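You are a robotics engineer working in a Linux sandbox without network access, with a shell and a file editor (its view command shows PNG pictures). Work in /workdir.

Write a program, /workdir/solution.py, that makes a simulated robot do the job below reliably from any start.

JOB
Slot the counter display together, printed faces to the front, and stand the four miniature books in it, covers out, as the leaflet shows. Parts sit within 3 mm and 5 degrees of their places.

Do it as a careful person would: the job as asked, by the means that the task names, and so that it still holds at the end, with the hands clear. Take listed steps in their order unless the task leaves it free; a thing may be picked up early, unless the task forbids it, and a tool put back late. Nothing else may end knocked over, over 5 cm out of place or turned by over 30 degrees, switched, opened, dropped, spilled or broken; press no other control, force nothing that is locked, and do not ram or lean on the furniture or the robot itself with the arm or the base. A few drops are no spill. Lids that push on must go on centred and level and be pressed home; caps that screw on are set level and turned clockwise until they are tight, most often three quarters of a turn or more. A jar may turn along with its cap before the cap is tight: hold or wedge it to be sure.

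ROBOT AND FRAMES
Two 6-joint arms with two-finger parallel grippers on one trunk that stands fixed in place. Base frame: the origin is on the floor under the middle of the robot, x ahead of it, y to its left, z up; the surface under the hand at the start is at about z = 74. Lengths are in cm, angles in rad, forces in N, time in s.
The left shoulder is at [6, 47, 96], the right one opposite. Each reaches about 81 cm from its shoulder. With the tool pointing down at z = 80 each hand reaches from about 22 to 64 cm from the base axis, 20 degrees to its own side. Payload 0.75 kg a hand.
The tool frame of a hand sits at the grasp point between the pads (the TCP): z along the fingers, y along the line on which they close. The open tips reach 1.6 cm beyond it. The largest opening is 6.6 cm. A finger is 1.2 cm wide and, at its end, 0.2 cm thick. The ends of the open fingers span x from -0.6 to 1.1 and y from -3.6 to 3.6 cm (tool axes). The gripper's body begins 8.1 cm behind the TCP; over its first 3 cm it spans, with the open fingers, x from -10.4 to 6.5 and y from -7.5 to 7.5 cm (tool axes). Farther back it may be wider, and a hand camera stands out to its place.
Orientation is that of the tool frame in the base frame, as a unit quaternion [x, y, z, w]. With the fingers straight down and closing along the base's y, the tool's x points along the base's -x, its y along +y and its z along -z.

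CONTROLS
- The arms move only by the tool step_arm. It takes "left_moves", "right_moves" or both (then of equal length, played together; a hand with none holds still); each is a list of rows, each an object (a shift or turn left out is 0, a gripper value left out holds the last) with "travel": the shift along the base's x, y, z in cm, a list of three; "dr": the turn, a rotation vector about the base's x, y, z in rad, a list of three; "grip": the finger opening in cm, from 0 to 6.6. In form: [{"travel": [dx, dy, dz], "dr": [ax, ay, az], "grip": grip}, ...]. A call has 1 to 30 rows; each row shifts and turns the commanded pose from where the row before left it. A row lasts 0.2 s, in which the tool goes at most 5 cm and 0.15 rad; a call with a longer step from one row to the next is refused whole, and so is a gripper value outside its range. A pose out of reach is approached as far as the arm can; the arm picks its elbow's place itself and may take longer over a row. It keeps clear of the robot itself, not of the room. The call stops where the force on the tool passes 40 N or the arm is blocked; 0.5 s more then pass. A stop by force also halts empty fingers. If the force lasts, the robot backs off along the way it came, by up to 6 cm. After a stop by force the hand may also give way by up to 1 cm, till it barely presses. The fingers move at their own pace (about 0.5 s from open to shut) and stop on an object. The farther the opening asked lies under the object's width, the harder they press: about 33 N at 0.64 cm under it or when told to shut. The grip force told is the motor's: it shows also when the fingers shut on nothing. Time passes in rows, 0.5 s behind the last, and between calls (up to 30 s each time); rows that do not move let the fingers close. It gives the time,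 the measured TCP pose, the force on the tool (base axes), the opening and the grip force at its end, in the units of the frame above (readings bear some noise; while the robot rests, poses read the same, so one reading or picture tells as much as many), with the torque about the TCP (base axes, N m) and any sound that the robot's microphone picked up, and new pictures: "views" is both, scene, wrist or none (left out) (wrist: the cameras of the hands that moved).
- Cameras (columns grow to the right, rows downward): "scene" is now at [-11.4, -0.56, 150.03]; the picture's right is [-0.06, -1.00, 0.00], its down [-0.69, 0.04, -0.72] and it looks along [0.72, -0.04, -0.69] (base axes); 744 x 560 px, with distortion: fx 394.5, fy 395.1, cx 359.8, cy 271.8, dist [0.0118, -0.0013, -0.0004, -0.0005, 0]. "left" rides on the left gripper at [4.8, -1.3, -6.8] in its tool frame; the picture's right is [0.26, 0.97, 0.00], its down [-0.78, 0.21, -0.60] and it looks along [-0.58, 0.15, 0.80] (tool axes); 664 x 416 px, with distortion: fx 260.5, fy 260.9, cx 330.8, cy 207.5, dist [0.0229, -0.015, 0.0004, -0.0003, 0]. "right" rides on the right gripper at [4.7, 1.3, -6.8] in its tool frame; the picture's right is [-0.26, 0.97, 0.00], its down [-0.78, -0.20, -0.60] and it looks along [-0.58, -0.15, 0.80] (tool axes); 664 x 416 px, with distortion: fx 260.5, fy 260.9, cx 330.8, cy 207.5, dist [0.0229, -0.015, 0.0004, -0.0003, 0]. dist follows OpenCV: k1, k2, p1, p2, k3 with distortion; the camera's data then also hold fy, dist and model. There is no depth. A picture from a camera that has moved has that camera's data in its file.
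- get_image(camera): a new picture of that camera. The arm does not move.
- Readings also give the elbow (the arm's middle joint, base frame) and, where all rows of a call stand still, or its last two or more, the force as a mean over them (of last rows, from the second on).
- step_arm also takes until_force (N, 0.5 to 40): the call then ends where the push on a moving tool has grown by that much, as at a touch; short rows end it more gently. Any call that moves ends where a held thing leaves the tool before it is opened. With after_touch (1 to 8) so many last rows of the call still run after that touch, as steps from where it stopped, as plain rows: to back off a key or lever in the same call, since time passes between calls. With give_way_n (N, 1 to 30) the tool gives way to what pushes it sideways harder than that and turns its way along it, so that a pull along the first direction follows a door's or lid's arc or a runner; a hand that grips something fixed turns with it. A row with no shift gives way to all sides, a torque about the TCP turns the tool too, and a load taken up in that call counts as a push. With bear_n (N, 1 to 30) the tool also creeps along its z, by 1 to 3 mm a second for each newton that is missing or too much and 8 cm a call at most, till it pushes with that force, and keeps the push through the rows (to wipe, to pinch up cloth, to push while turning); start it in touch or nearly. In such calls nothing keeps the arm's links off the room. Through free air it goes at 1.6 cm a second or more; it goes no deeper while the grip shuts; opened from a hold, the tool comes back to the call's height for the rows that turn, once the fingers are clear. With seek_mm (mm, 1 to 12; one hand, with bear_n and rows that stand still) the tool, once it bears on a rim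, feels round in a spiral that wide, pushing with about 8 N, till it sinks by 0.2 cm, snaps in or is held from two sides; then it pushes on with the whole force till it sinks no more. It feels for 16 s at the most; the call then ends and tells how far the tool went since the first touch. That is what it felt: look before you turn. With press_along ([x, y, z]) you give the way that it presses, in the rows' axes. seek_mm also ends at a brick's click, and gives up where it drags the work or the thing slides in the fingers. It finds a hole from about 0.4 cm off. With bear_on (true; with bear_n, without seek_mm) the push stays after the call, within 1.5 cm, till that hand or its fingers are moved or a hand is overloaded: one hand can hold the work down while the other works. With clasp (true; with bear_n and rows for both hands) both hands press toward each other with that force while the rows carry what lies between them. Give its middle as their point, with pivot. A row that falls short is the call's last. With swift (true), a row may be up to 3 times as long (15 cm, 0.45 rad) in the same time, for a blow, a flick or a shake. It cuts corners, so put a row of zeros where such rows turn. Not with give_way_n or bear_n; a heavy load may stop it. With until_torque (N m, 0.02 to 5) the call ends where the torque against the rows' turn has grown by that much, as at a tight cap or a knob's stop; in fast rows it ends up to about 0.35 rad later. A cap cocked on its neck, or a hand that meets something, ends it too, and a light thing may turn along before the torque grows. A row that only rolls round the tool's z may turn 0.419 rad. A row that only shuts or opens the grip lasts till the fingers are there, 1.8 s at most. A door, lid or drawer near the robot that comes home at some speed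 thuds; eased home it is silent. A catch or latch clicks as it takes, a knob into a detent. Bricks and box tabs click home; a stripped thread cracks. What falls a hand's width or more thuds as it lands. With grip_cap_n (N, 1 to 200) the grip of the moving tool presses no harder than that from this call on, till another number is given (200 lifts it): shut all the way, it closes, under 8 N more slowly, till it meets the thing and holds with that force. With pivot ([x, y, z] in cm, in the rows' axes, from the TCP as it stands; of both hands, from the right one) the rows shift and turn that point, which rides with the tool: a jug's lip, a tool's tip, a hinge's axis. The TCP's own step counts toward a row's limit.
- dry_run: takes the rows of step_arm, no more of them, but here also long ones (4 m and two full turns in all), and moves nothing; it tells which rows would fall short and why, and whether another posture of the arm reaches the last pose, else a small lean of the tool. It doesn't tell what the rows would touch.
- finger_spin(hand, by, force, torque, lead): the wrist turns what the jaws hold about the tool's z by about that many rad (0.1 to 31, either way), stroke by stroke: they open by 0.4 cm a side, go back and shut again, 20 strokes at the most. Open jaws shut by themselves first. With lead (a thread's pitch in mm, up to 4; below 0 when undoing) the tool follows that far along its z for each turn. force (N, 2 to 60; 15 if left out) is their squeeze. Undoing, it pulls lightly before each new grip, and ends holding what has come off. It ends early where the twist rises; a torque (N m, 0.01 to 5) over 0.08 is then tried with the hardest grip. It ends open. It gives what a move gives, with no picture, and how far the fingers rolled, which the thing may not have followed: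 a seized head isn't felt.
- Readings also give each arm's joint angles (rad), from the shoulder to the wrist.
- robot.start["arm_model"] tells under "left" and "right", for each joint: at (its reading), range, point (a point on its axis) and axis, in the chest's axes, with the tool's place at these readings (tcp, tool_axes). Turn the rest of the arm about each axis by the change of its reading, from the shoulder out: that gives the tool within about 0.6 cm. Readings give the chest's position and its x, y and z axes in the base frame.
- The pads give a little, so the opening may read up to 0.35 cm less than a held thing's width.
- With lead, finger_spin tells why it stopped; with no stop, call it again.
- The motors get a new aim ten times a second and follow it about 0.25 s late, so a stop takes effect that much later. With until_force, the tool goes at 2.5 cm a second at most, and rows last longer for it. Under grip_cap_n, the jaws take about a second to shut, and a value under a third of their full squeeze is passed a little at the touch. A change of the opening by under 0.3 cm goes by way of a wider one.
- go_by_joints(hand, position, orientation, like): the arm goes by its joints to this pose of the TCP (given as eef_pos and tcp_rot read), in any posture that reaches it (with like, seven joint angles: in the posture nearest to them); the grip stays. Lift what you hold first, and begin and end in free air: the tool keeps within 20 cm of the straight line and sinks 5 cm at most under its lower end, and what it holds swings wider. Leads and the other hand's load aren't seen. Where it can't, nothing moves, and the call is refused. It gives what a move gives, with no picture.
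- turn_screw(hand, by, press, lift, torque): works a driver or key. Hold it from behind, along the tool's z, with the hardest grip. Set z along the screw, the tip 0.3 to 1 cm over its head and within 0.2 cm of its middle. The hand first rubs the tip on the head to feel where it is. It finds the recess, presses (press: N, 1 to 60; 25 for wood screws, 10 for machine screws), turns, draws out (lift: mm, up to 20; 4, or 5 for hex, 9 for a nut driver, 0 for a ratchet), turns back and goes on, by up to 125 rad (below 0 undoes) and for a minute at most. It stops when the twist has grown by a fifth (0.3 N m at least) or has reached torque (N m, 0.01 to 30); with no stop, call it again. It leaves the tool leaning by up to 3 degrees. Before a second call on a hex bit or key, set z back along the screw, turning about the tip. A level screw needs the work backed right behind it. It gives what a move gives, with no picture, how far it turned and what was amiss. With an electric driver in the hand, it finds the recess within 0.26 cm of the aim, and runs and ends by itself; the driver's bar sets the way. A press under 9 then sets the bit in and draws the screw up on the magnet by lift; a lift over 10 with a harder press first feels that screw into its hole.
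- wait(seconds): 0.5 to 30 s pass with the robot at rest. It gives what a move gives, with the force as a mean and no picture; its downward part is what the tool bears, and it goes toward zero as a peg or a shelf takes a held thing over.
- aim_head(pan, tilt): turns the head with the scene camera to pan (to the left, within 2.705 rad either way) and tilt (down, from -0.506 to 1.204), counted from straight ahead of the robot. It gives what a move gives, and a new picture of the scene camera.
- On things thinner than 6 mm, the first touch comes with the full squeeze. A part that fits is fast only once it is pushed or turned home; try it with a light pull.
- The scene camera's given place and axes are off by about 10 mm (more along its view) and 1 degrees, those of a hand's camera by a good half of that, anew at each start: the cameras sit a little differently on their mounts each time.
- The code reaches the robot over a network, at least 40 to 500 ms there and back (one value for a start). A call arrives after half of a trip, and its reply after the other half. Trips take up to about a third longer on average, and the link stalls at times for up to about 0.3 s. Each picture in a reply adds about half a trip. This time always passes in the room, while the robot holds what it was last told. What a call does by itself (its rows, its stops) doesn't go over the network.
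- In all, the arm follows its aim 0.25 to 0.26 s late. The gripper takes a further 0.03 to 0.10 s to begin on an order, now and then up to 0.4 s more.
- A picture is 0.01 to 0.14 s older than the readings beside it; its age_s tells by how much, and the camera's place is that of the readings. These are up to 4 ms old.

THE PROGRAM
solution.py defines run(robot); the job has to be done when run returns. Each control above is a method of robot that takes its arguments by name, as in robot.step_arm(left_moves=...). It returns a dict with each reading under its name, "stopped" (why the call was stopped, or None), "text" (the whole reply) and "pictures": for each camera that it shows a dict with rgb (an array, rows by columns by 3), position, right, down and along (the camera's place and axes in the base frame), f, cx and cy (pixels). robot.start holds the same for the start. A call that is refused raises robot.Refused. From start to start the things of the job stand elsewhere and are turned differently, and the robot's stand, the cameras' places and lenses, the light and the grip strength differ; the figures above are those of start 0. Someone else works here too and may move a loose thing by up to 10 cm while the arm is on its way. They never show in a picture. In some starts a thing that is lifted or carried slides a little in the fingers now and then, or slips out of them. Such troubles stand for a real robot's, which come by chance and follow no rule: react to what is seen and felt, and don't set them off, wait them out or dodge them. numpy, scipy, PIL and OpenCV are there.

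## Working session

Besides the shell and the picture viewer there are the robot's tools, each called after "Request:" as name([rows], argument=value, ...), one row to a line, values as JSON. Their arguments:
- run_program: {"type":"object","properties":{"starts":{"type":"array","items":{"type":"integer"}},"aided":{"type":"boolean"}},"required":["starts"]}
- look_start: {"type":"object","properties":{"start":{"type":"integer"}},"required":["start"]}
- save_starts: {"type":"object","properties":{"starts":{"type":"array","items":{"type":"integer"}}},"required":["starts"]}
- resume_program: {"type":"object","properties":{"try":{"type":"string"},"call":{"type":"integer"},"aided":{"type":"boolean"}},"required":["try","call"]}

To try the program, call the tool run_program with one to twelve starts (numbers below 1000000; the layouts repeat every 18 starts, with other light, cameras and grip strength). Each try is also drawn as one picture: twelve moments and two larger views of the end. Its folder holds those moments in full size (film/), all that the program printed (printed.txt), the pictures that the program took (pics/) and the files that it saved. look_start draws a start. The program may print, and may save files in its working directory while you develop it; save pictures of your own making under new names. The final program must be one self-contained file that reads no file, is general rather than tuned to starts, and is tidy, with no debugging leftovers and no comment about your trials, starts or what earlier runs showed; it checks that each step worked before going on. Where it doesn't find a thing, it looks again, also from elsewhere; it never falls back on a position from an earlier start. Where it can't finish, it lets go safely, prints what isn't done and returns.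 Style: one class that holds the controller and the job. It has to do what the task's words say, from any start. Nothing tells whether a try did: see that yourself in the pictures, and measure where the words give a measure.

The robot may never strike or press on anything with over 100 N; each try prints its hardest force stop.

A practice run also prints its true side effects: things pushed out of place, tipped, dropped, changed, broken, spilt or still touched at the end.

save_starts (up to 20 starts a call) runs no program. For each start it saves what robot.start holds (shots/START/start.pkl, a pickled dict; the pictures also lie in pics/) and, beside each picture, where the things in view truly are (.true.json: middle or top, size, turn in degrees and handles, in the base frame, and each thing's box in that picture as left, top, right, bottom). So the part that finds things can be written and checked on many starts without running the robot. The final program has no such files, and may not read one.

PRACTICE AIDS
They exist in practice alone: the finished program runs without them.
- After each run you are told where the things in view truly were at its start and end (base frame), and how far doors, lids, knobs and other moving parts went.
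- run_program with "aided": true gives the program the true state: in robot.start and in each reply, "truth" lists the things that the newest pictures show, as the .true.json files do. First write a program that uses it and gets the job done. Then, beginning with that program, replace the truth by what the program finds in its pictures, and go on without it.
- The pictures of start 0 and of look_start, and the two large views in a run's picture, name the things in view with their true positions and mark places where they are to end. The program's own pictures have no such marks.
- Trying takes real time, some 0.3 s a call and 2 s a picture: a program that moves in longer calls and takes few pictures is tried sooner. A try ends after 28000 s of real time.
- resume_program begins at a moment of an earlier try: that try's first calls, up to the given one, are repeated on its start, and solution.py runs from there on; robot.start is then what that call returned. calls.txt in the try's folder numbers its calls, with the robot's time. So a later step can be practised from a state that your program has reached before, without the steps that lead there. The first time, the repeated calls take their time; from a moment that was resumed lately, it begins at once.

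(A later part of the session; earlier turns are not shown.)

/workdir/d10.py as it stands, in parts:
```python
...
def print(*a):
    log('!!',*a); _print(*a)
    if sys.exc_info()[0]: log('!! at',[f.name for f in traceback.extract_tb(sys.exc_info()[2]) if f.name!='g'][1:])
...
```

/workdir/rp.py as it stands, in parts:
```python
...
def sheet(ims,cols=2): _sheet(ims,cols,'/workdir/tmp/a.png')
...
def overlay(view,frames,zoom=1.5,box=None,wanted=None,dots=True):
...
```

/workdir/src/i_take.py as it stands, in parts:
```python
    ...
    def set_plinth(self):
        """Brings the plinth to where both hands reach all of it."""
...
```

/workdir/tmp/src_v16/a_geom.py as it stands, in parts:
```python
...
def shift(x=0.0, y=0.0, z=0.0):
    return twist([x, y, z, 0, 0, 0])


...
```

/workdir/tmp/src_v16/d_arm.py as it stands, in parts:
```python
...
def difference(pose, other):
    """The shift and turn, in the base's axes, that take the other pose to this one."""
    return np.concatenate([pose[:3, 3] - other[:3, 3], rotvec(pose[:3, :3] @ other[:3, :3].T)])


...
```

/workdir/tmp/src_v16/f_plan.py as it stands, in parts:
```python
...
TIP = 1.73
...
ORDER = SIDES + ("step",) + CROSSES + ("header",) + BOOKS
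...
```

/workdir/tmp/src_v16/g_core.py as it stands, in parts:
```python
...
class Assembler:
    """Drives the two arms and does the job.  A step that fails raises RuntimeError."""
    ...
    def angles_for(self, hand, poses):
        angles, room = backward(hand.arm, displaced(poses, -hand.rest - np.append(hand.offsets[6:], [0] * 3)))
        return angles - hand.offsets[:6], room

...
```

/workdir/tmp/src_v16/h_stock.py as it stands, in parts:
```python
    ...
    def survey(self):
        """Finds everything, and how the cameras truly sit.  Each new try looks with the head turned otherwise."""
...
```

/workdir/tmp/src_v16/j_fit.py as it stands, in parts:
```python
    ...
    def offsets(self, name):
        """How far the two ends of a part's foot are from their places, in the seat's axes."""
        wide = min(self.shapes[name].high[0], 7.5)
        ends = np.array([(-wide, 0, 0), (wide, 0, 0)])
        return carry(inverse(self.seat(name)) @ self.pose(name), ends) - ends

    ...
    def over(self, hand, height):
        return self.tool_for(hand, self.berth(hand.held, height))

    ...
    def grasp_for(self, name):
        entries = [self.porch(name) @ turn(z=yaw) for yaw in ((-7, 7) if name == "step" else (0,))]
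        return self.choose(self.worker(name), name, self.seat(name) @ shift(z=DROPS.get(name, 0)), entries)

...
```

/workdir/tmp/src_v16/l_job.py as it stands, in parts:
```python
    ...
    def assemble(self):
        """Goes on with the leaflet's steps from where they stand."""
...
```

```bash
cd /workdir; cat src/i_take.py | sed -n 1,222p; cat src/h_stock.py
```

```text
    # ------------------------------------------------------------ taking and letting go

    def hand_room(self, hand, poses, gap, boxes):
        """How far the arm is from its limits, and the hand from the boxes, at poses of the tool."""
        (angles, room), boxes = self.angles_for(hand, poses), boxes + self.fixtures()
        return room, np.minimum.reduce([clearance(poses, HAND_SKIN, boxes) - 0.3,
                                        clearance(poses, finger_skin(gap), boxes),
                                        forearm_room(hand.arm, angles, boxes) - 0.5])

    def strain(self, hand, places, grip, gap, boxes, entries=()):
        """For places of a part, what it costs to come to this grip on it and to lift it.  Over 100 rules it out.

        entries are poses that the part passes, in its place's axes."""
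        poses = np.vstack([places @ grip, places @ grip @ shift(z=-APPROACH), LIFT @ places @ grip,
                           *(places @ entry @ grip for entry in entries)])
        room, clear = (values.reshape(-1, len(places)).min(0) for values in self.hand_room(hand, poses, gap, boxes))
        lacks = np.maximum([3 - room, 1.5 - room, 0.8 - clear], 0)
        return np.dot([1, 3, 4], lacks) + 100 * ((room < 0.3) | (clear < 0.1))

    def staleness(self, name, grip):
        """After a trouble, grasps that are not yet tried come first."""
        return 1.5 * self.grasps_used[name, grip.tobytes()] * bool(self.setbacks)

    def choose(self, hand, name, goal, entries=(), extra=()):
        """The best of the usual and these extra grasps for taking a part and setting it down at the goal.

        The step's ends are alike, so its own axes may be turned round."""
        boxes = self.boxes(self.things(name))
        best, halves = Record(cost=np.inf), (0, 180) if name == "step" and self.frames[name].parent is None else (0,)
        for (cost, *grips), half in product([*grasps(name, self.shapes[name]), *extra], halves):
            cost += self.staleness(name, grips[0])
            places = self.pose(name) @ turn(z=half), goal
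            for place, passes, grip, gap in zip(places, ((), entries), grips, OPENINGS[name]):
                if cost < best.cost:
                    cost += self.strain(hand, place[None], grip, gap, boxes, passes)[0]
            if cost < best.cost:
                best = Record(cost=cost, taking=grips[0], carrying=grips[1], half=half)
        self.frames[name].pose = self.frames[name].pose @ turn(z=best.half)
        return best

    def expect(self, name, *cameras):
        before = self.pose(name)
        if not self.inspect(name, *cameras) or abs(difference(self.pose(name), before)[5]) > 25 * DEG:
            raise RuntimeError(f"the {name} is not where it was")
        if self.gone:
            raise RuntimeError(f"the {min(self.gone)} is no longer in its place")

    def reach(self, hand, name, grasp, gap, depth, slack):
        """Brings the open fingers to a grasp on a thing, looking on the way.

        depth is how far before the grasp the fingertips pass the thing's outside."""
        def tool(back):
            return self.pose(name) @ grasp @ shift(z=-back)

        def room():
            return self.hand_room(hand, tool(0)[None], gap, self.boxes(self.things(name)))[1][0]

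        def follow():
            self.expect(name, *(HANDS if self.other(hand).held else [hand.name]), "scene")
            if room() < min(planned - 0.7, 0):
                raise RuntimeError(f"the {name} has moved to where the fingers have no room")

        planned, near = room(), min(depth + 0.6, APPROACH - RUN_UP)
        self.travel(hand, tool(APPROACH), gap)
        follow()
        self.stroke(hand, tool(near + RUN_UP), tool(near))
        follow()
        if np.any(self.miss(hand, tool(near), [(0, 0, TIP)], tool(0)) > slack):
            self.settle(hand, tool(near + RUN_UP), tool(near), slack)
        self.stroke(hand, tool(near + RUN_UP), tool(0), free=False)

    def span(self, name, grip):
        """How wide a part is between the fingers, and how far they open for it."""
        across = np.abs(grip[:3, 1])
        if name in CARDS and across[1] < 0.5:
            return WAISTS[name][0], 2.2 if WAISTS[name][0] < 2 else min(OPEN, WAISTS[name][0] + 1.6)
        size = self.shapes[name].high - self.shapes[name].low
        width = 0.3 if name in CARDS else size[across.argmax()] / across.max()
        return width, min(OPENINGS[name][0], width + 2.2)

    def holding(self, hand):
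        """Whether the shut fingers stand as far apart as they do on the part that they took."""
        return max(0.4 * hand.width, hand.width - 0.5) < hand.gap < hand.width + 0.3

    def take(self, hand, name, grasp):
        """Grasps a part and lifts it out of its place, or takes it over from the other hand."""
        if grasp.cost > 100:
            raise RuntimeError(f"there is no way to grasp the {name}")
        self.grasps_used[name, grasp.taking.tobytes()] += 1
        hand.width, gap = self.span(name, grasp.taking)
        tool, top = self.pose(name) @ grasp.taking, carry(self.pose(name), self.shapes[name].rim)[:, 2].max()
        depth = min((top - carry(tool, [0, 0, TIP])[2]) / -tool[2, 2], 3.3)
        if name in self.fallen:
            depth = 0.7 if hand.width > 1 else 2.6
        self.reach(hand, name, grasp.taking, gap, depth, (0.25, 0.15 if gap > hand.width + 0.9 else 0.05, 0.3))
        self.set_gap(hand, 0.0)
        if not self.holding(hand):
            self.let_go(hand, gap)
            raise RuntimeError(f"the fingers missed the {name}")
        giver, slotted = self.other(hand), name in CARDS and self.frames[name].parent
        rise = shift(*self.pose(name)[:3, 2] * 2.5) if slotted else shift(z=2.5)
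        hand.held = name
        self.frames[hand.hold].pose = shift(z=TIP - 0.3)
        self.frames[name].parent = hand.hold
        self.frames[name].pose = inverse(grasp.carrying @ self.frames[hand.hold].pose)
        if giver.held == name:
            giver.held = None
            self.let_go(giver, giver.width + (0.45 if giver.width > 1 else 1.9))
        else:
            self.slide(hand, rise @ self.pose(hand.name), 0.6, free=False)

    def tool_for(self, hand, pose):
        """The pose of the tool that puts the held part at this pose."""
        return pose @ inverse(self.pose(hand.held)) @ self.pose(hand.name)

    def let_go(self, hand, gap, parent=None):
        """Opens the fingers and draws them back."""
        self.send(hand, [hand.aim, self.slack_aim(hand)])
        if hand.held:
            attach(self.frames, hand.held, parent)
        hand.held = hand.errand = None
        self.set_gap(hand, gap)
        self.slide(hand, self.pose(hand.name) @ shift(z=-APPROACH), 1.0, free=False)

    def put(self, hand, goal):
        """Sets the held part down at a free place."""
        name, hand.errand = hand.held, goal
        self.travel(hand, self.tool_for(hand, shift(z=3) @ goal))
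        if not self.inspect(name, hand.name, "scene") and not self.holding(hand):
            raise RuntimeError(f"the {name} has slipped out of the fingers")
        for height in (1, -0.15):
            start, end = (self.tool_for(hand, shift(z=rise) @ goal) for rise in (2.5, height))
            self.stroke(hand, start, end, free=height > 0)
        self.let_go(hand, min(OPEN, hand.width + 2.2))
        self.come_to_rest(name, goal)

    def come_to_rest(self, name, place):
        """Notes that a part rests as it would at this place, but for a level shift and turn."""
        middle = shift(z=self.shapes[name].high[2] / 2)
        six = difference(self.frames[name].pose @ middle, place @ middle) * [1, 1, 0, 0, 0, 1]
        self.frames[name].pose = displaced(place @ middle, six) @ inverse(middle)

    def midway(self):
        """The y between the two holders, where the table has its middle."""
        return np.mean([self.pose(name)[1, 3] for name in HOLDERS])

    def free_places(self, name, ways):
        """Places on level ground where a part could rest in these ways, the nearest first."""
        shape, here = self.shapes[name], self.pose(name)[:3, 3]
        spots = here + corners(range(-20, 21, 2), range(-54, 55, 2) if name in CARDS else range(-20, 21, 2), [0])
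        spots[:, 2] = self.ground(spots)
        low = max(30, self.front + shape.high[0] + 1.5), self.midway() - 49, 0
        high = min(56, self.front + DEPTH - shape.high[2]), self.midway() + 49, TABLE_Z + 1
        spots = spots[np.all((spots > low) & (spots < high), axis=1)]
        poses = np.vstack([shift(*spot) @ ways for spot in spots[np.argsort(np.hypot(*(spots - here)[:, :2].T))]])
        base = (poses[:, :3, :3] @ corners(*zip(shape.low, shape.high)).T + poses[:, :3, 3:]).transpose(0, 2, 1)
        poses = poses[np.ptp(self.ground(base.reshape(-1, 3)).reshape(-1, 8), axis=1) == 0]
        return poses[clearance(shift(z=1.3) @ poses, shape.rim, self.boxes(self.things(name)), 0) > 1.2]

    def set_aside(self, hand):
        """Sets the held part down at the nearest free place where the hand has room.

        A card cannot stand.  It is leant toward where it is to lie, or else taken back to its rails."""
        yaws = yaw_of(self.pose(hand.held)) + np.array([0, -30, 30, -60, 60])
        ways = stances(self.shapes[hand.held], yaws, RESTS[1:3] if hand.held in CARDS else RESTS[:1])
        for place in self.free_places(hand.held, ways):
            goal = place @ turn(x=-55 * place[2, 1])
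            poses = self.tool_for(hand, np.array([goal, shift(z=3) @ goal]))
            poses = np.vstack([poses, poses @ shift(z=-APPROACH)])
            if np.min(self.hand_room(hand, poses, OPEN, self.boxes(self.things()))) > 1.5:
                return self.put(hand, goal)
        if hand.held not in CARDS:
            raise RuntimeError(f"there is no free place for the {hand.held}")
        holder, rack = RACKS[hand.held]
        return self.put(hand, self.pose(holder) @ shift(z=0.7) @ rack)

    # ------------------------------------------------------------ the plinth

    def plinth_room(self, poses, *but):
        boxes = self.boxes(self.things(*self.group("plinth"), *but))
        return clearance(poses, self.shapes["plinth"].rim, boxes, 0)

    def work_place(self):
        """Where the plinth is best worked on.

        That is well on the table and in reach, between the holders, and facing the left arm."""
        xs, ys = max(36, self.front + SUPPORT) + np.arange(3), self.midway() + np.arange(-8, 8.1, 0.5)
        spots = corners(xs, ys, [TABLE_Z])
        poses = np.array([shift(*spot) @ turn(z=WORK_YAW) for spot in spots])
        reach = np.linalg.norm((spots - self.hands["right"].arm.points[1])[:, :2], axis=1)
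        merit = (4 * np.minimum(self.plinth_room(poses, "step"), 2.2) - 0.7 * np.maximum(reach - 57, 0)
                 - np.abs(spots[:, :2] - [max(36, self.front + SUPPORT + 2), -6]) @ [0.4, 0.3])
        return poses[np.argmax(merit)]

    def footing(self, poses):
        """For poses of the plinth, how far the second nearest of its corners lies inside the table's edge."""
        ahead = poses[:, 0, :3] @ corners([-8.5, 8.5], [-5.8, 5.8], [0]).T
        return np.sort(ahead, axis=1)[:, 1] + poses[:, 0, 3] - self.front

    def plinth_path(self, goal):
        """The roomiest of a few ways to push the plinth over the table to the goal."""
        start = self.pose("plinth")
        x, yaw = start[0, 3], yaw_of(start)
        ways = [[(goal[0, 3] + short, goal[1, 3], yaw)] for short in (0, 1.5, 3)]
        ways += [[(x, goal[1, 3], yaw), *way] for way in ways] + [[], [(x, goal[1, 3], yaw_of(goal))]]
        paths = []
        for stops in ways:
            poses = [start] + [shift(a, b, TABLE_Z) @ turn(z=angle) for a, b, angle in stops] + [goal]
            path = np.vstack([line(a, b, 1.0) for a, b in zip(poses, poses[1:])])
            lack = np.maximum([2 - self.plinth_room(path, "step"), 1.5 - self.footing(path)], 0)
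            paths.append(((lack ** 2).sum() + 0.02 * len(path), path))
        return min(paths, key=lambda entry: entry[0])[1]

    def shelve_step(self):
        """Takes the step to a free place on the cross panels' holder."""
        hand = self.hands["right"]
        self.take(hand, "step", self.choose(hand, "step", self.pose("cross holder") @ SHELF, extra=leaning_grasps()))
        self.put(hand, self.pose("cross holder") @ SHELF)

    def tow(self, hand, path):
        """Takes the pinched plinth along a path.  An end that hangs over the table's edge is raised, lest it catch."""

    # ------------------------------------------------------------ taking stock

    def likeliest(self, views, names, others, poses, enough):
        """Fits the first of the things from one after another of these poses, till enough of it shows.

        The first pose is the one to be expected, and stays unless another is clearly
        better.  The best fit is kept, and the answer is whether it is borne out."""
        name, found = names[0], []
        for pose in poses:
            self.frames[self.mover(name)].pose = pose
            result = self.refit(views, names, others, 3 if found else 1)
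            share = result.share[name] * (name in result.shown)
            found.append((share + 0.1 * (not found), share > 0, self.frames[self.mover(name)].pose))
            if share > enough * (0.7 if len(found) > 1 else 1):
                break
        _, shown, self.frames[self.mover(name)].pose = max(found, key=lambda entry: entry[0])
        return shown

    def recount_dots(self, name, views):
        """Moves a cross panel by a row or a column of its dots if it fits better there, and tells whether it does."""
        poses = [self.frames[name].pose @ shift(x * 13 / 6, 0, z * 3) for x, z in product((0, -1, 1), repeat=2)]
        results = []
        for pose in poses:
            self.frames[name].pose = pose
            results.append(fit(self.frames, views, [name], {name: SEAT_DOUBT}, ()))
        shares = [result.share[name] * (result.count[name] > 0.5 * results[0].count[name]) for result in results]
        best = np.argmax([shares[0] + 0.04, *shares[1:]])
        self.frames[name].pose = poses[best]
        return best > 0

    def inspect(self, name, *cameras):
        """Looks at a thing and at what it stands in or goes into, and tells whether it is about where it was.

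        A held part that shows poorly may have slid or, in free air, swung between
        the fingertips.  A book whose spine is not yet known may face the other way."""
        views, root = self.look(*cameras), lineage(self.frames, name)[-1]
        names = list(dict.fromkeys([name] + self.group("plinth" if root in HANDS else root)))
        others = [other for other in self.things(*names) if "scene" in cameras and (
            other in STANDS or np.linalg.norm(difference(self.pose(other), self.pose(name))[:2]) < 18)]
        swings = (15, -15, 30, -30, 45, -45) if root in HANDS and not self.entering(name) else ()
        poses = [self.frames[self.mover(name)].pose @ turn(y=by) for by in (0, 0, *swings)]
        if root in BOOKS and self.votes[name][0] < 0.5:
            poses.append(poses[0] @ turn(z=180))
        shown = self.likeliest(views, names, others, poses, 0.7 * (root in HANDS))
        if shown and name in CROSSES and self.recount_dots(name, views):
            self.refit(views, names, others)
        return shown

    def calibrate(self):
        """Finds how each hand's camera sits, from the outline of its fingers."""
        for hand in self.hands.values():
            views = self.look(hand.name)
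            first = develop(self.robot.start["pictures"][hand.name], self.whites[hand.name])
            first.camera, first.aside, first.gap = hand.eye, 2.0, self.robot.start[hand.name + "_finger_gap"]
            given = self.frames[hand.eye].pose
            for along in (0, 1.5, -1.5, 3, -3):
                self.frames[hand.eye].pose = given @ shift(z=along)
                result = fit(self.frames, [first, *views], [hand.name], {hand.eye: MOUNT_DOUBT}, (1, 0.4, 0.15))
                if result.share[hand.name] > 0.85 - 0.05 * self.setbacks:
                    break
            else:
                self.frames[hand.eye].pose = given
                raise RuntimeError(f"the {hand.name} camera does not show its fingers")

    def anchor(self, views, names):
        """Fits all three cameras to the things, and then shifts the whole to where the hands are read."""
        read = np.array([self.pose(name)[:2, 3] for name in HANDS]) @ [1, 1j]
        doubts = {name: self.doubt(name) for name in names}
        fit(self.frames, views[:1], names, {"scene": spread(1, 1, 1.5, 1, 1, 1), **doubts})
        for name, view in zip(HANDS, views[1:]):
            fit(self.frames, [view], names, {name: spread(1.2, 1.2, 0.6, 2, 2, 2)}, (1, 0.5, 0.2))
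        result = fit(self.frames, views, names, {**dict.fromkeys(("scene",) + HANDS, 2 * HAND_DOUBT), **doubts})
        seen = np.array([self.pose(name)[:2, 3] for name in HANDS]) @ [1, 1j]
        angle = np.angle((read[0] - read[1]) / (seen[0] - seen[1]))
        move = read.mean() - seen.mean() * np.exp(1j * angle)
        for part in self.frames.values():
            if part.parent is None:
                part.pose = twist([move.real, move.imag, 0, 0, 0, angle]) @ part.pose
        for name in HANDS:
            self.learn_offsets(self.hands[name], result.sigma[name])

    def overlook(self, name, spots, normal, distance):
        """Looks down at spots in search of a thing, at each with the hand on its side, and about against the normal."""
        for x, y in spots:
            hand = self.hands["left" if y > 0 else "right"]
            azimuth = 180 - 50 * hand.side
            elevation = np.arctan2(normal[2], turn(z=azimuth)[:3, 0] @ normal) / DEG % 180
            if not hand.held:
                self.watch(hand, [(x, y, TABLE_Z + 2)], azimuth, np.clip(elevation, 55, 86), distance)
        views = self.look("scene", *HANDS)
        self.refit(views, sorted(self.things(*self.group(name)), key=lambda other: other not in HOLDERS))
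        return views

    def spot(self, name, views, x=None, y=None, radius=12):
        """Searches the views for a thing, around a place or everywhere, and tells whether the find is borne out."""
        area = () if x is None else ((x - radius, x + radius), (y - radius, y + radius))
        if not self.find(name, views, *area):
            return False
        return name in self.refit(views, self.group(name), self.things(*self.group(name))).shown

    def seek(self, name, views):
        """Searches for a thing near where it was and then everywhere, if need be from other places.

        A fallen card is looked at once more from above.  The answer is the last views."""
        last = [self.middle(name)[:2]] if name in self.frames and self.pose(name)[0, 3] else []
        outlooks = [(last, (0, 0, 1), 32)] * len(last) + [([(42, y), (42, -y)], (-1, 0, 1), 34) for y in (14, 34)]
        while True:
            if any(self.spot(name, views, *place) for place in last + [()]):
                if name not in CARDS or self.frames[name].parent:
                    return views
                place = self.middle(name)[:2]
                views = self.overlook(name, [place], self.pose(name)[:3, 1], 28)
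                if self.spot(name, views, *place, 6):
                    return views
            if not outlooks:
                raise RuntimeError(f"the {name} is not to be seen")
            views = self.overlook(name, *outlooks.pop(0))

    def survey(self):
        """Finds everything, and how the cameras truly sit.  Each new try looks with the head turned otherwise."""
        self.frames.pop("scene", None)
        self.whites.clear()
        self.note(self.robot.aim_head(pan=(0.0, 0.2, -0.2)[self.setbacks % 3], tilt=0.85 + 0.1 * (self.setbacks % 2)))
        for hand in self.hands.values():
            here = self.pose(hand.name)
            self.slide(hand, shift(-2, 3 * hand.side, max(0, 102 - here[2, 3])) @ here, 2, OPEN)
        for hand in self.hands.values():
            self.park(hand)
        self.calibrate()
        views = self.look("scene", *HANDS)
        for name in STANDS:
            if not self.find(name, views[:1], ys=RANGES[name]):
                raise RuntimeError(f"the {name} is not to be seen")
        self.anchor(views, list(STANDS + CARDS))
        self.front = table_front(views[0], self.pose("scene"))
        for view in views:
            view.front = self.front
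        for name in ("step",) + BOOKS:
            if not self.find(name, views):
                views = self.seek(name, views)
        self.refit(views, self.things())

    def take_stock(self):
        """Stands back, and searches anew for whatever is no longer where it was."""
        for hand in self.hands.values():
            if not hand.held:
                self.park(hand)
        views = self.look("scene", *HANDS)
        names = sorted(self.things(), key=lambda name: name not in HOLDERS)
        result = self.refit(views, names)
        for name in names:
            missed = name in self.dropped or (result.count[name] >= 10 and name not in result.shown)
            if missed and self.frames[name].parent is None:
                views = self.seek(name, views)
            self.dropped.discard(name)
```

```bash
cd /workdir; cat src/d_arm.py; python3 sheet.py a 041_start208 040 041 043 052 053 060; sed -n 1,45p runs/041_start208/calls.txt | tr '\n' ';'
```

```text
# ---------------------------------------------------------------- arms

MOTORS = [0, 1, 3, 4, 5, 6]


def forward(arm, angles):
    """The tool's poses, and the poses of the six links, for rows of joint angles."""
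    angles = np.atleast_2d(angles)
    pose, links = np.eye(4), []
    for axis, point, angle in zip(arm.axes, arm.points, angles.T):
        step = np.tile(np.eye(4), (len(angle), 1, 1))
        step[:, :3, :3] = Rotation.from_rotvec(np.outer(angle, axis)).as_matrix()
        step[:, :3, 3] = point - step[:, :3, :3] @ point
        pose = pose @ step
        links.append(pose)
    return pose @ arm.tool, links


def make_arm(model, chest):
    """The arm's geometry with all joints at zero."""
    axes = np.array(model["axis"], float)[MOTORS]
    tool = shift(*np.add(model["tcp"], chest))
    tool[:3, :3] = Rotation.from_matrix(np.transpose(model["tool_axes"])).as_matrix()
    arm = Record(axes=axes / np.linalg.norm(axes, axis=1, keepdims=True), tool=tool,
                 points=np.array(model["point"], float)[MOTORS] + chest)
    tools, links = forward(arm, -np.array(model["at"])[MOTORS])
    return Record(tool=tools[0], limits=np.array(model["range"])[MOTORS],
                  axes=np.array([link[0, :3, :3] @ axis for link, axis in zip(links, arm.axes)]),
                  points=np.array([carry(link[0], point) for link, point in zip(links, arm.points)]))


def backward(arm, poses):
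    """Joint angles for poses of the tool, and how far (cm) they are from any limit."""
    poses = np.reshape(poses, (-1, 4, 4))
    shoulder, elbow, wrist = arm.points[[1, 2, 4]]
    ahead = np.append((wrist - shoulder)[:2], 0) / np.hypot(*(wrist - shoulder)[:2])
    left = np.cross([0, 0, 1], ahead)
    upper, fore = (complex(part @ ahead, part[2]) for part in (elbow - shoulder, wrist - elbow))
    to = poses[:, :3] @ np.append(carry(inverse(arm.tool), wrist), 1) - shoulder
    far = np.linalg.norm(to, axis=1)
    bend = -np.arccos(np.clip((far ** 2 - abs(upper) ** 2 - abs(fore) ** 2) / (2 * abs(upper * fore)), -1, 1))
    rise = np.arcsin(to[:, 2] / far) - np.angle(abs(upper) + abs(fore) * np.exp(1j * bend))
    angles = np.zeros((len(poses), 6))
    angles[:, 0] = np.arctan2(to @ left, to @ ahead) * np.sign(arm.axes[0, 2])
    angles[:, 1] = (np.angle(upper) - rise) * np.sign(arm.axes[1] @ left)
    angles[:, 2] = (np.angle(fore / upper) - bend) * np.sign(arm.axes[2] @ left)
    basis = np.c_[np.cross(arm.axes[4], arm.axes[3]), arm.axes[4], arm.axes[3]]
    forearm = forward(arm, angles)[1][2][:, :3, :3]
    rest = basis.T @ forearm.transpose(0, 2, 1) @ poses[:, :3, :3] @ arm.tool[:3, :3].T @ basis
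    angles[:, 3] = np.arctan2(rest[:, 1, 2], rest[:, 0, 2])
    angles[:, 4] = np.arccos(np.clip(rest[:, 2, 2], -1, 1))
    angles[:, 5] = np.arctan2(rest[:, 2, 1], -rest[:, 2, 0]) * np.sign(arm.axes[5] @ arm.axes[3])
    low = np.maximum(arm.limits[:, 0], [-9, -9, -9, -1.9, 0.2, -9])
    high = np.minimum(arm.limits[:, 1], [9, 9, 9, 1.9, 9, 9])
    room = 25 * np.minimum(angles - low, high - angles).min(1)
    return angles, np.minimum(room, abs(upper) + abs(fore) - far)


def jacobian(arm, angles):
    """How the tool shifts and turns, in the base's axes, with each joint."""
    tools, links = forward(arm, angles)
    axes = np.array([link[0, :3, :3] @ axis for link, axis in zip(links, arm.axes)])
    points = np.array([carry(link[0], point) for link, point in zip(links, arm.points)])
    return np.vstack([np.cross(axes, tools[0, :3, 3] - points).T, axes.T])


def friction(arm, angles):
    """For rows of angles, what each joint's aim needs against sag, and half the span in which friction holds it."""
    wrist = forward(arm, angles)[1][2][:, :2] @ np.append(arm.points[4], 1)
    lever = np.outer(np.linalg.norm(wrist - arm.points[1, :2], axis=1), [0, 1, 0, 0, 0, 0])
    return (([0, 0, -9, 0, 2, 0] - 0.41 * lever) / 1000,
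            np.maximum([2.5, -2.5, 7, 3, 4, 2.5] + 0.36 * lever, 2.5) / 1000)


def difference(pose, other):
    """The shift and turn, in the base's axes, that take the other pose to this one."""
    return np.concatenate([pose[:3, 3] - other[:3, 3], rotvec(pose[:3, :3] @ other[:3, :3].T)])


def displaced(poses, six):
    """Poses shifted, and turned about their own origins, in the base's axes."""
    poses = np.array(poses)
    poses[..., :3, :3] = twist(six)[:3, :3] @ poses[..., :3, :3]
    poses[..., :3, 3] += six[:3]
    return poses


def line(start, end, pace):
    """Poses along a straight line, its start left out, at most pace (cm) apart."""
    six = difference(end, start)
    count = int(max(np.linalg.norm(six[:3]), 25 * np.linalg.norm(six[3:])) / pace) + 1
    return np.array([displaced(start, six * (step + 1) / count) for step in range(count)])


def limb_boxes(arm, angles):
    """Boxes, as pose and two corners, around the upper arm and the forearm."""
    links = forward(arm, angles)[1]
    boxes = []
    for link, start, end, thick in ((1, 1, 2, 5.0), (2, 2, 4, 3.5)):
        along = arm.points[end] - arm.points[start]
        length = np.linalg.norm(along)
        pose = shift(*arm.points[start])
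        pose[:3, :3] = np.c_[along / length, arm.axes[1], np.cross(along / length, arm.axes[1])]
        boxes.append((links[link][0] @ pose, np.array([-3, -4, -thick]), np.array([length + 2, 4, thick])))
    return boxes


def box_corners(box):
    pose, low, high = box
    return carry(pose, corners(*zip(low, high)))


def box_distance(poses, points, box):
    """For each pose, how far points that ride on it stay outside a box; below zero inside."""
    pose, low, high = box
    local = (inverse(pose)[:3] @ poses).astype(np.float32)
    local[..., 3] -= (low + high) / 2
    spots = local.transpose(1, 0, 2).reshape(-1, 4) @ np.c_[points, np.ones(len(points))].T.astype(np.float32)
    beyond = np.abs(spots.reshape(3, len(poses), -1)) - ((high - low) / 2).astype(np.float32)[:, None, None]
    deepest = beyond.max(0).min(1)
    beyond = np.maximum(beyond, 0, out=beyond)
    return np.sqrt(np.einsum("ipn,ipn->pn", beyond, beyond).min(1)) + np.minimum(deepest, 0)


def box_skin(low, high, pitch):
    """Points all over the faces of a box."""
    points = corners(*(np.linspace(a, b, int((b - a) / pitch) + 2) for a, b in zip(low, high)))
    return points[np.any(np.isclose(points, low) | np.isclose(points, high), axis=1)]
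1 1.2 s aim_head;2 2.4 s step_arm;3 3.6 s step_arm;4 7.2 s step_arm;5 10.7 s step_arm;6 10.8 s get_image;7 11.0 s get_image;8 11.2 s get_image;9 11.4 s get_image;10 11.5 s get_image;11 22.4 s step_arm;12 22.4 s get_image;13 22.6 s get_image;14 25.4 s step_arm;15 25.4 s get_image;16 25.5 s get_image;17 28.1 s step_arm;18 30.5 s step_arm;19 32.9 s step_arm;20 35.3 s step_arm;21 38.9 s step_arm;22 42.0 s step_arm;23 45.2 s step_arm;24 46.2 s step_arm;25 48.6 s step_arm;26 49.4 s step_arm;27 50.3 s step_arm;28 52.1 s step_arm;29 52.2 s get_image;30 52.3 s get_image;31 56.3 s step_arm;32 59.7 s step_arm;33 59.7 s get_image;34 59.9 s get_image;35 62.5 s step_arm;36 62.6 s get_image;37 62.7 s get_image;38 68.2 s step_arm;39 69.2 s step_arm;40 71.0 s step_arm;41 76.6 s step_arm;42 79.5 s step_arm;43 79.6 s get_image;44 79.7 s get_image;45 81.6 s wait;
```

View /workdir/tmp/a.png

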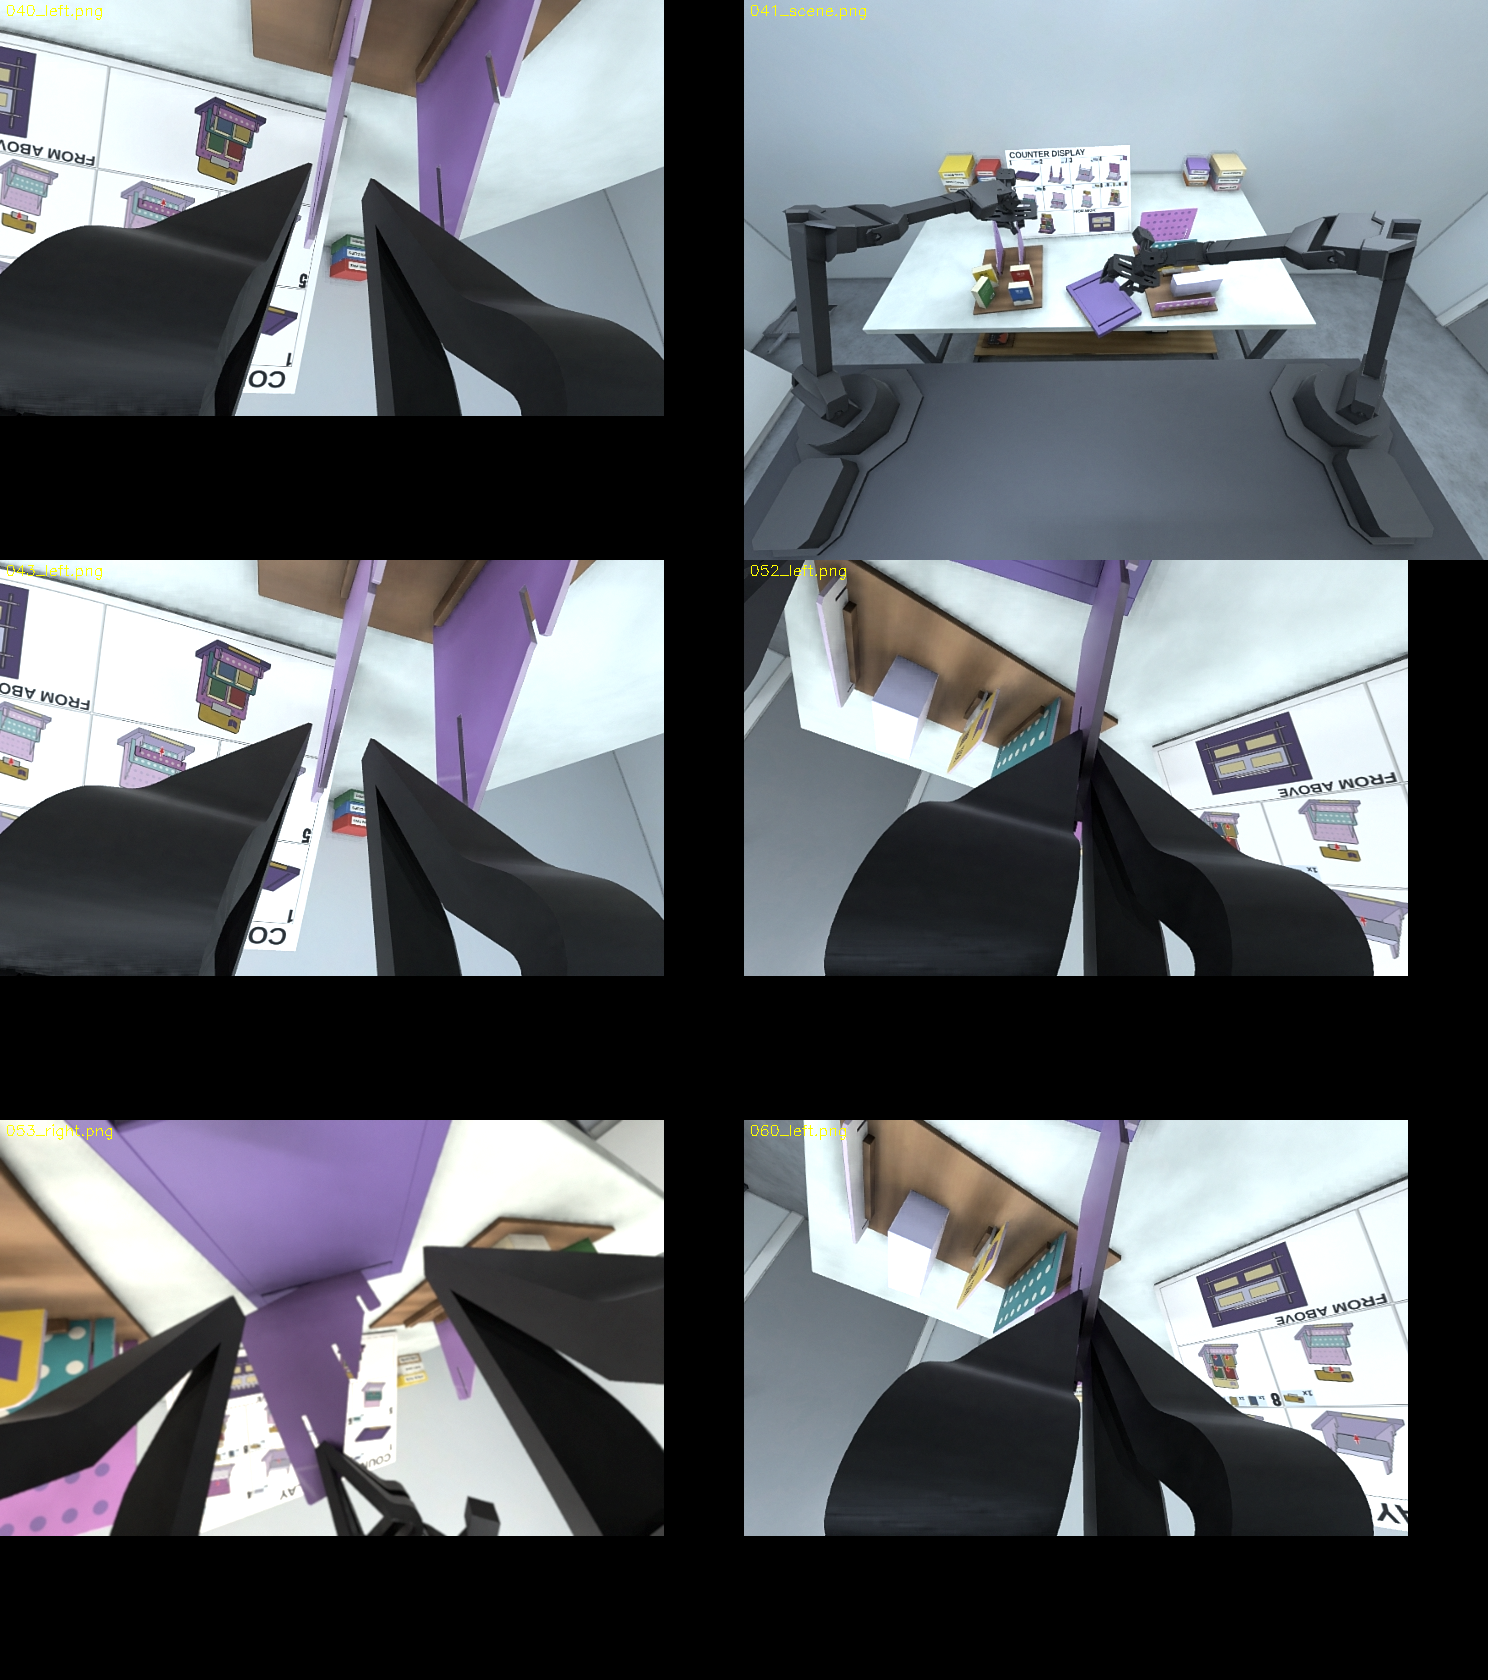

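```bash
cd /workdir; cat mock.py | head -70; cat > t91.py <<'E'
from t72 import *
import traceback
class P(Pics):
    def set_gap(s,h,g): h.gap=g if g else (2.29 if not s.plinth_set else 0.25)
    def send(s,*a,**k): pass
    def refit(s,v,names,*a,**k):
        r=Assembler.refit(s,v,names,*a,**k); print(s.at,'refit',' '.join('%s %d/%.2f'%(n,r.count[n],r.share[n]) for n in names[:2])); return r
m=P('041_start208'); m.plinth_set=False; m.survey(); m.set_plinth(); m.plinth_set=True
h=m.hands['left']
g=m.grasp_for(ORDER[0]); print(ORDER[0],g.cost,g.taking.round(2))
try: m.assemble()
except RuntimeError: traceback.print_exc()
print('hold',difference(m.frames[h.hold].pose,shift(z=TIP-0.3))*[1,1,1,57.3,57.3,57.3])
print('offsets',m.offsets(h.held), 'angles',h.angles.round(2))
for z in (0,1,2,3,4,5):
    a,r=m.angles_for(h,m.over(h,z)); print(z,a.round(2),r.round(2))
print(h.arm.limits)
sheet([overlay(v,m.frames,600,'auto',[h.held,'plinth']) for v in m.views],2)
pickle.dump((m.frames,m.votes,m.hands,m.whites,m.front,m.lenses),open('/workdir/tmp/p208.pkl','wb'))
E
python3 t91.py 2>&1 | tail -50
```

```text
"""kinematic dry run of the plan on the true layouts"""
exec(open('/workdir/rp.py').read().split("if __name__")[0])
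def truth_frames(things):
    fr={}
    for t in things:
        n=t['name']
        if 'book' in n: k=n.split()[0]; yaw=t['yaw']+90
        elif n in NAMES and NAMES[n] in STANDS+('step',): k=NAMES[n]; yaw=t['yaw']
        else: continue
        fr[k]=frame(shift(*t['centre'])@turn(z=yaw)@shift(z=-t['size'][2]/2),None,SH[k])
    for c,(h,p) in RACKS.items(): fr[c]=frame(p,h,SH[c])
    return fr
import collections; T=collections.Counter()
class Mock(Assembler):
    def __init__(s,n):
        d=pickle.load(open(f'/workdir/shots/{n}/start.pkl','rb'))
        super().__init__(Record(start=d,Refused=ValueError,wait=lambda **k:None)); s.rows=0; s.pics=0; s.out=[]
        s.frames.update(truth_frames(json.load(open(f'/workdir/shots/{n}/pics/000_scene.true.json'))['things']))
        s.votes={k:np.array([9.,9.]) for k in s.votes}; s.front=22.5 if n in(7,9) else 32.5 if n in(1,4,8,10,11,14) else 27.5
        for h in s.hands.values():
            v=develop(d['pictures'][h.name],np.ones(3)); s.lenses[h.name]=Record(size=v.size,focal=v.focal,centre=v.centre,dist=v.dist)
            s.play(h,s.angles_for(h,shift(32,38*h.side,101)@turn(z=-62*h.side)@turn(y=-33)@DOWN)[0])
    def note(s,r):
        if r: super().note(r)
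    def play(s,h,path,gap=None,free=True):
        s.rows+=len(path)+3; h.angles=path[-1]; h.gap=h.gap if gap is None else gap; s.frames[h.name].pose=s.tool_at(h,h.angles)[0]
    def send(s,h,aims,gap=None): s.rows+=len(aims)+2
    def stroke(s,h,start,end,*a,**k):
        s.play(h,s.path_for(h,[start,*line(start,end,.28)]))
    def route(s,*a):
        t=time.time(); r=super().route(*a); T['route']+=time.time()-t; return r
    def turn_book(s,n): s.out.append('TURN'); super().turn_book(n)
    def put(s,h,g):
        s.out.append('put %s %.0f'%((g[:2,3]-s.pose(h.held)[:2,3]).round(),yaw_of(g))); super().put(h,g)
    def expect(s,name,*c):
        s.inspect(name); s.pics+=len(c)
        if s.frames[name].parent=='plinth': s.frames[name].pose=SEATS[name]
    def likeliest(s,*a): pass
    def look(s,*a): pass
    def set_gap(s,h,g): h.gap=g if g>0 else h.width if s.width>2.4 else s.width
    def inspect(s,name,*c,**k):
        s.width=2.3 if name=='plinth' else 4 if name=='step' else 5.6 if name in BOOKS else .25; return True
    def choose(s,hand,name,*a,**k):
        t=time.time(); g=super().choose(hand,name,*a,**k); T['choose']+=time.time()-t; return g
    def take(s,hand,name,g):
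        s.out.append('%s:%.1f t%.0f'%(name[:4],g.cost,np.arccos(-g.taking[2,2])/DEG)); super().take(hand,name,g)
    def drag(s,path):
        y=yaw_of(s.pose('plinth')); super().drag(path); s.out.append('drag %.0f r%.1f'%(wrap(yaw_of(s.pose('plinth'))-y),s.plinth_room(path).min())+' f%.1f'%s.footing(path).min())
if __name__=='__main__':
    import traceback
    for n in map(int,sys.argv[2:] or range(18)):
        m=Mock(n); t=time.time()
        try: exec(sys.argv[1])
        except RuntimeError as e: m.out.append('FAIL %s @%s'%(e,[f.name for f in traceback.extract_tb(e.__traceback__)][2:]))
        print(n,m.pose('plinth')[:2,3],'%.0fs %dp %.0fcpu'%(m.rows*.2,m.pics,time.time()-t),' | '.join(m.out))
  File "<string>", line 2183, in line_up
  File "<string>", line 1340, in settle
  File "<string>", line 1307, in stroke
  File "<string>", line 1291, in path_for
RuntimeError: the left hand cannot reach
11 find cross holder True [1.2 2.1 0. ] 0
11 find side holder True [0.6 2.2 0. ] 1
11 find plinth True [1.  1.9 0. ] -179
11 find step True [0.1 0.1 0. ] -180
11 find red True [-0.5  0.3  0. ] 1
11 find green True [-0.5  0.2 -0. ] 0
11 find yellow True [-0.5  0.2 -0. ] 1
11 find blue True [-0.4  0.2 -0. ] 1
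   11 votes red [ 0.    0.64  0.78  0.6   0.88 -0.01] -> 2.13 err [-0.5  0.3  0. ] 1
   11 votes green [0.22 0.14 0.   0.36 0.   0.  ] -> 0.2 err [-0.5  0.2 -0. ] 0
   11 votes yellow [ 0.    0.56  0.08  0.    1.05 -0.  ] -> 1.42 err [-0.5  0.3 -0. ] 0
   11 votes blue [ 0.    0.93  0.    0.59  0.61 -0.  ] -> 1.57 err [-0.4  0.2 -0. ] 1
11 refit cross holder 301/0.62 lip 99/0.95
15 refit plinth 222/0.66
18 refit plinth 276/0.69
36 refit plinth 293/0.66
left side 1.2 [[-0.87  0.    0.5   2.71]
 [ 0.    1.    0.    0.  ]
 [-0.5   0.   -0.87 12.7 ]
 [ 0.    0.    0.    1.  ]]
   41 votes red [0.   0.   0.   0.59] -> 2.49 err [-0.5  0.3  0. ] 1
   41 votes yellow [0. 0. 0. 0.] -> 1.42 err [-0.5  0.3 -0. ] 0
   41 votes blue [0.   0.   0.   0.58] -> 1.91 err [-0.4  0.2 -0. ] 1
41 refit left side 135/0.57 side holder 159/0.72
   44 votes red [0.  0.  0.  0.6] -> 2.84 err [-0.5  0.3  0. ] 1
   44 votes yellow [0. 0. 0. 0.] -> 1.42 err [-0.5  0.3 -0. ] 0
   44 votes blue [0.   0.   0.   0.58] -> 2.25 err [-0.4  0.2 -0. ] 1
44 refit left side 135/0.56 side holder 149/0.70
53 refit left side 217/0.16 plinth 174/0.78
53 refit left side 206/0.80 plinth 147/0.92
hold [  0.66  -0.03   0.68  -0.4  -14.26   0.09]
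offsets [[ 3.15  0.06  0.3 ]
 [ 2.77 -0.    3.27]] angles [ 0.83  0.76  1.    0.06  0.89 -0.33]
0 [[ 0.85  1.13  0.32 -0.04  1.45 -0.22]] [0.12]
1 [[ 0.85  1.17  0.19 -0.04  1.53 -0.22]] [-0.08]
2 [[ 0.85  1.16  0.19 -0.04  1.54 -0.22]] [-0.3]
3 [[ 0.85  1.14  0.19 -0.04  1.56 -0.22]] [-0.53]
4 [[ 0.85  1.12  0.19 -0.04  1.58 -0.22]] [-0.78]
5 [[ 0.85  1.11  0.19 -0.04  1.59 -0.22]] [-1.05]
[[-3.05  3.05]
 [-1.82  1.22]
 [ 0.03  3.11]
 [-3.05  3.05]
 [-1.83  2.2 ]
 [-3.05  3.05]]
```

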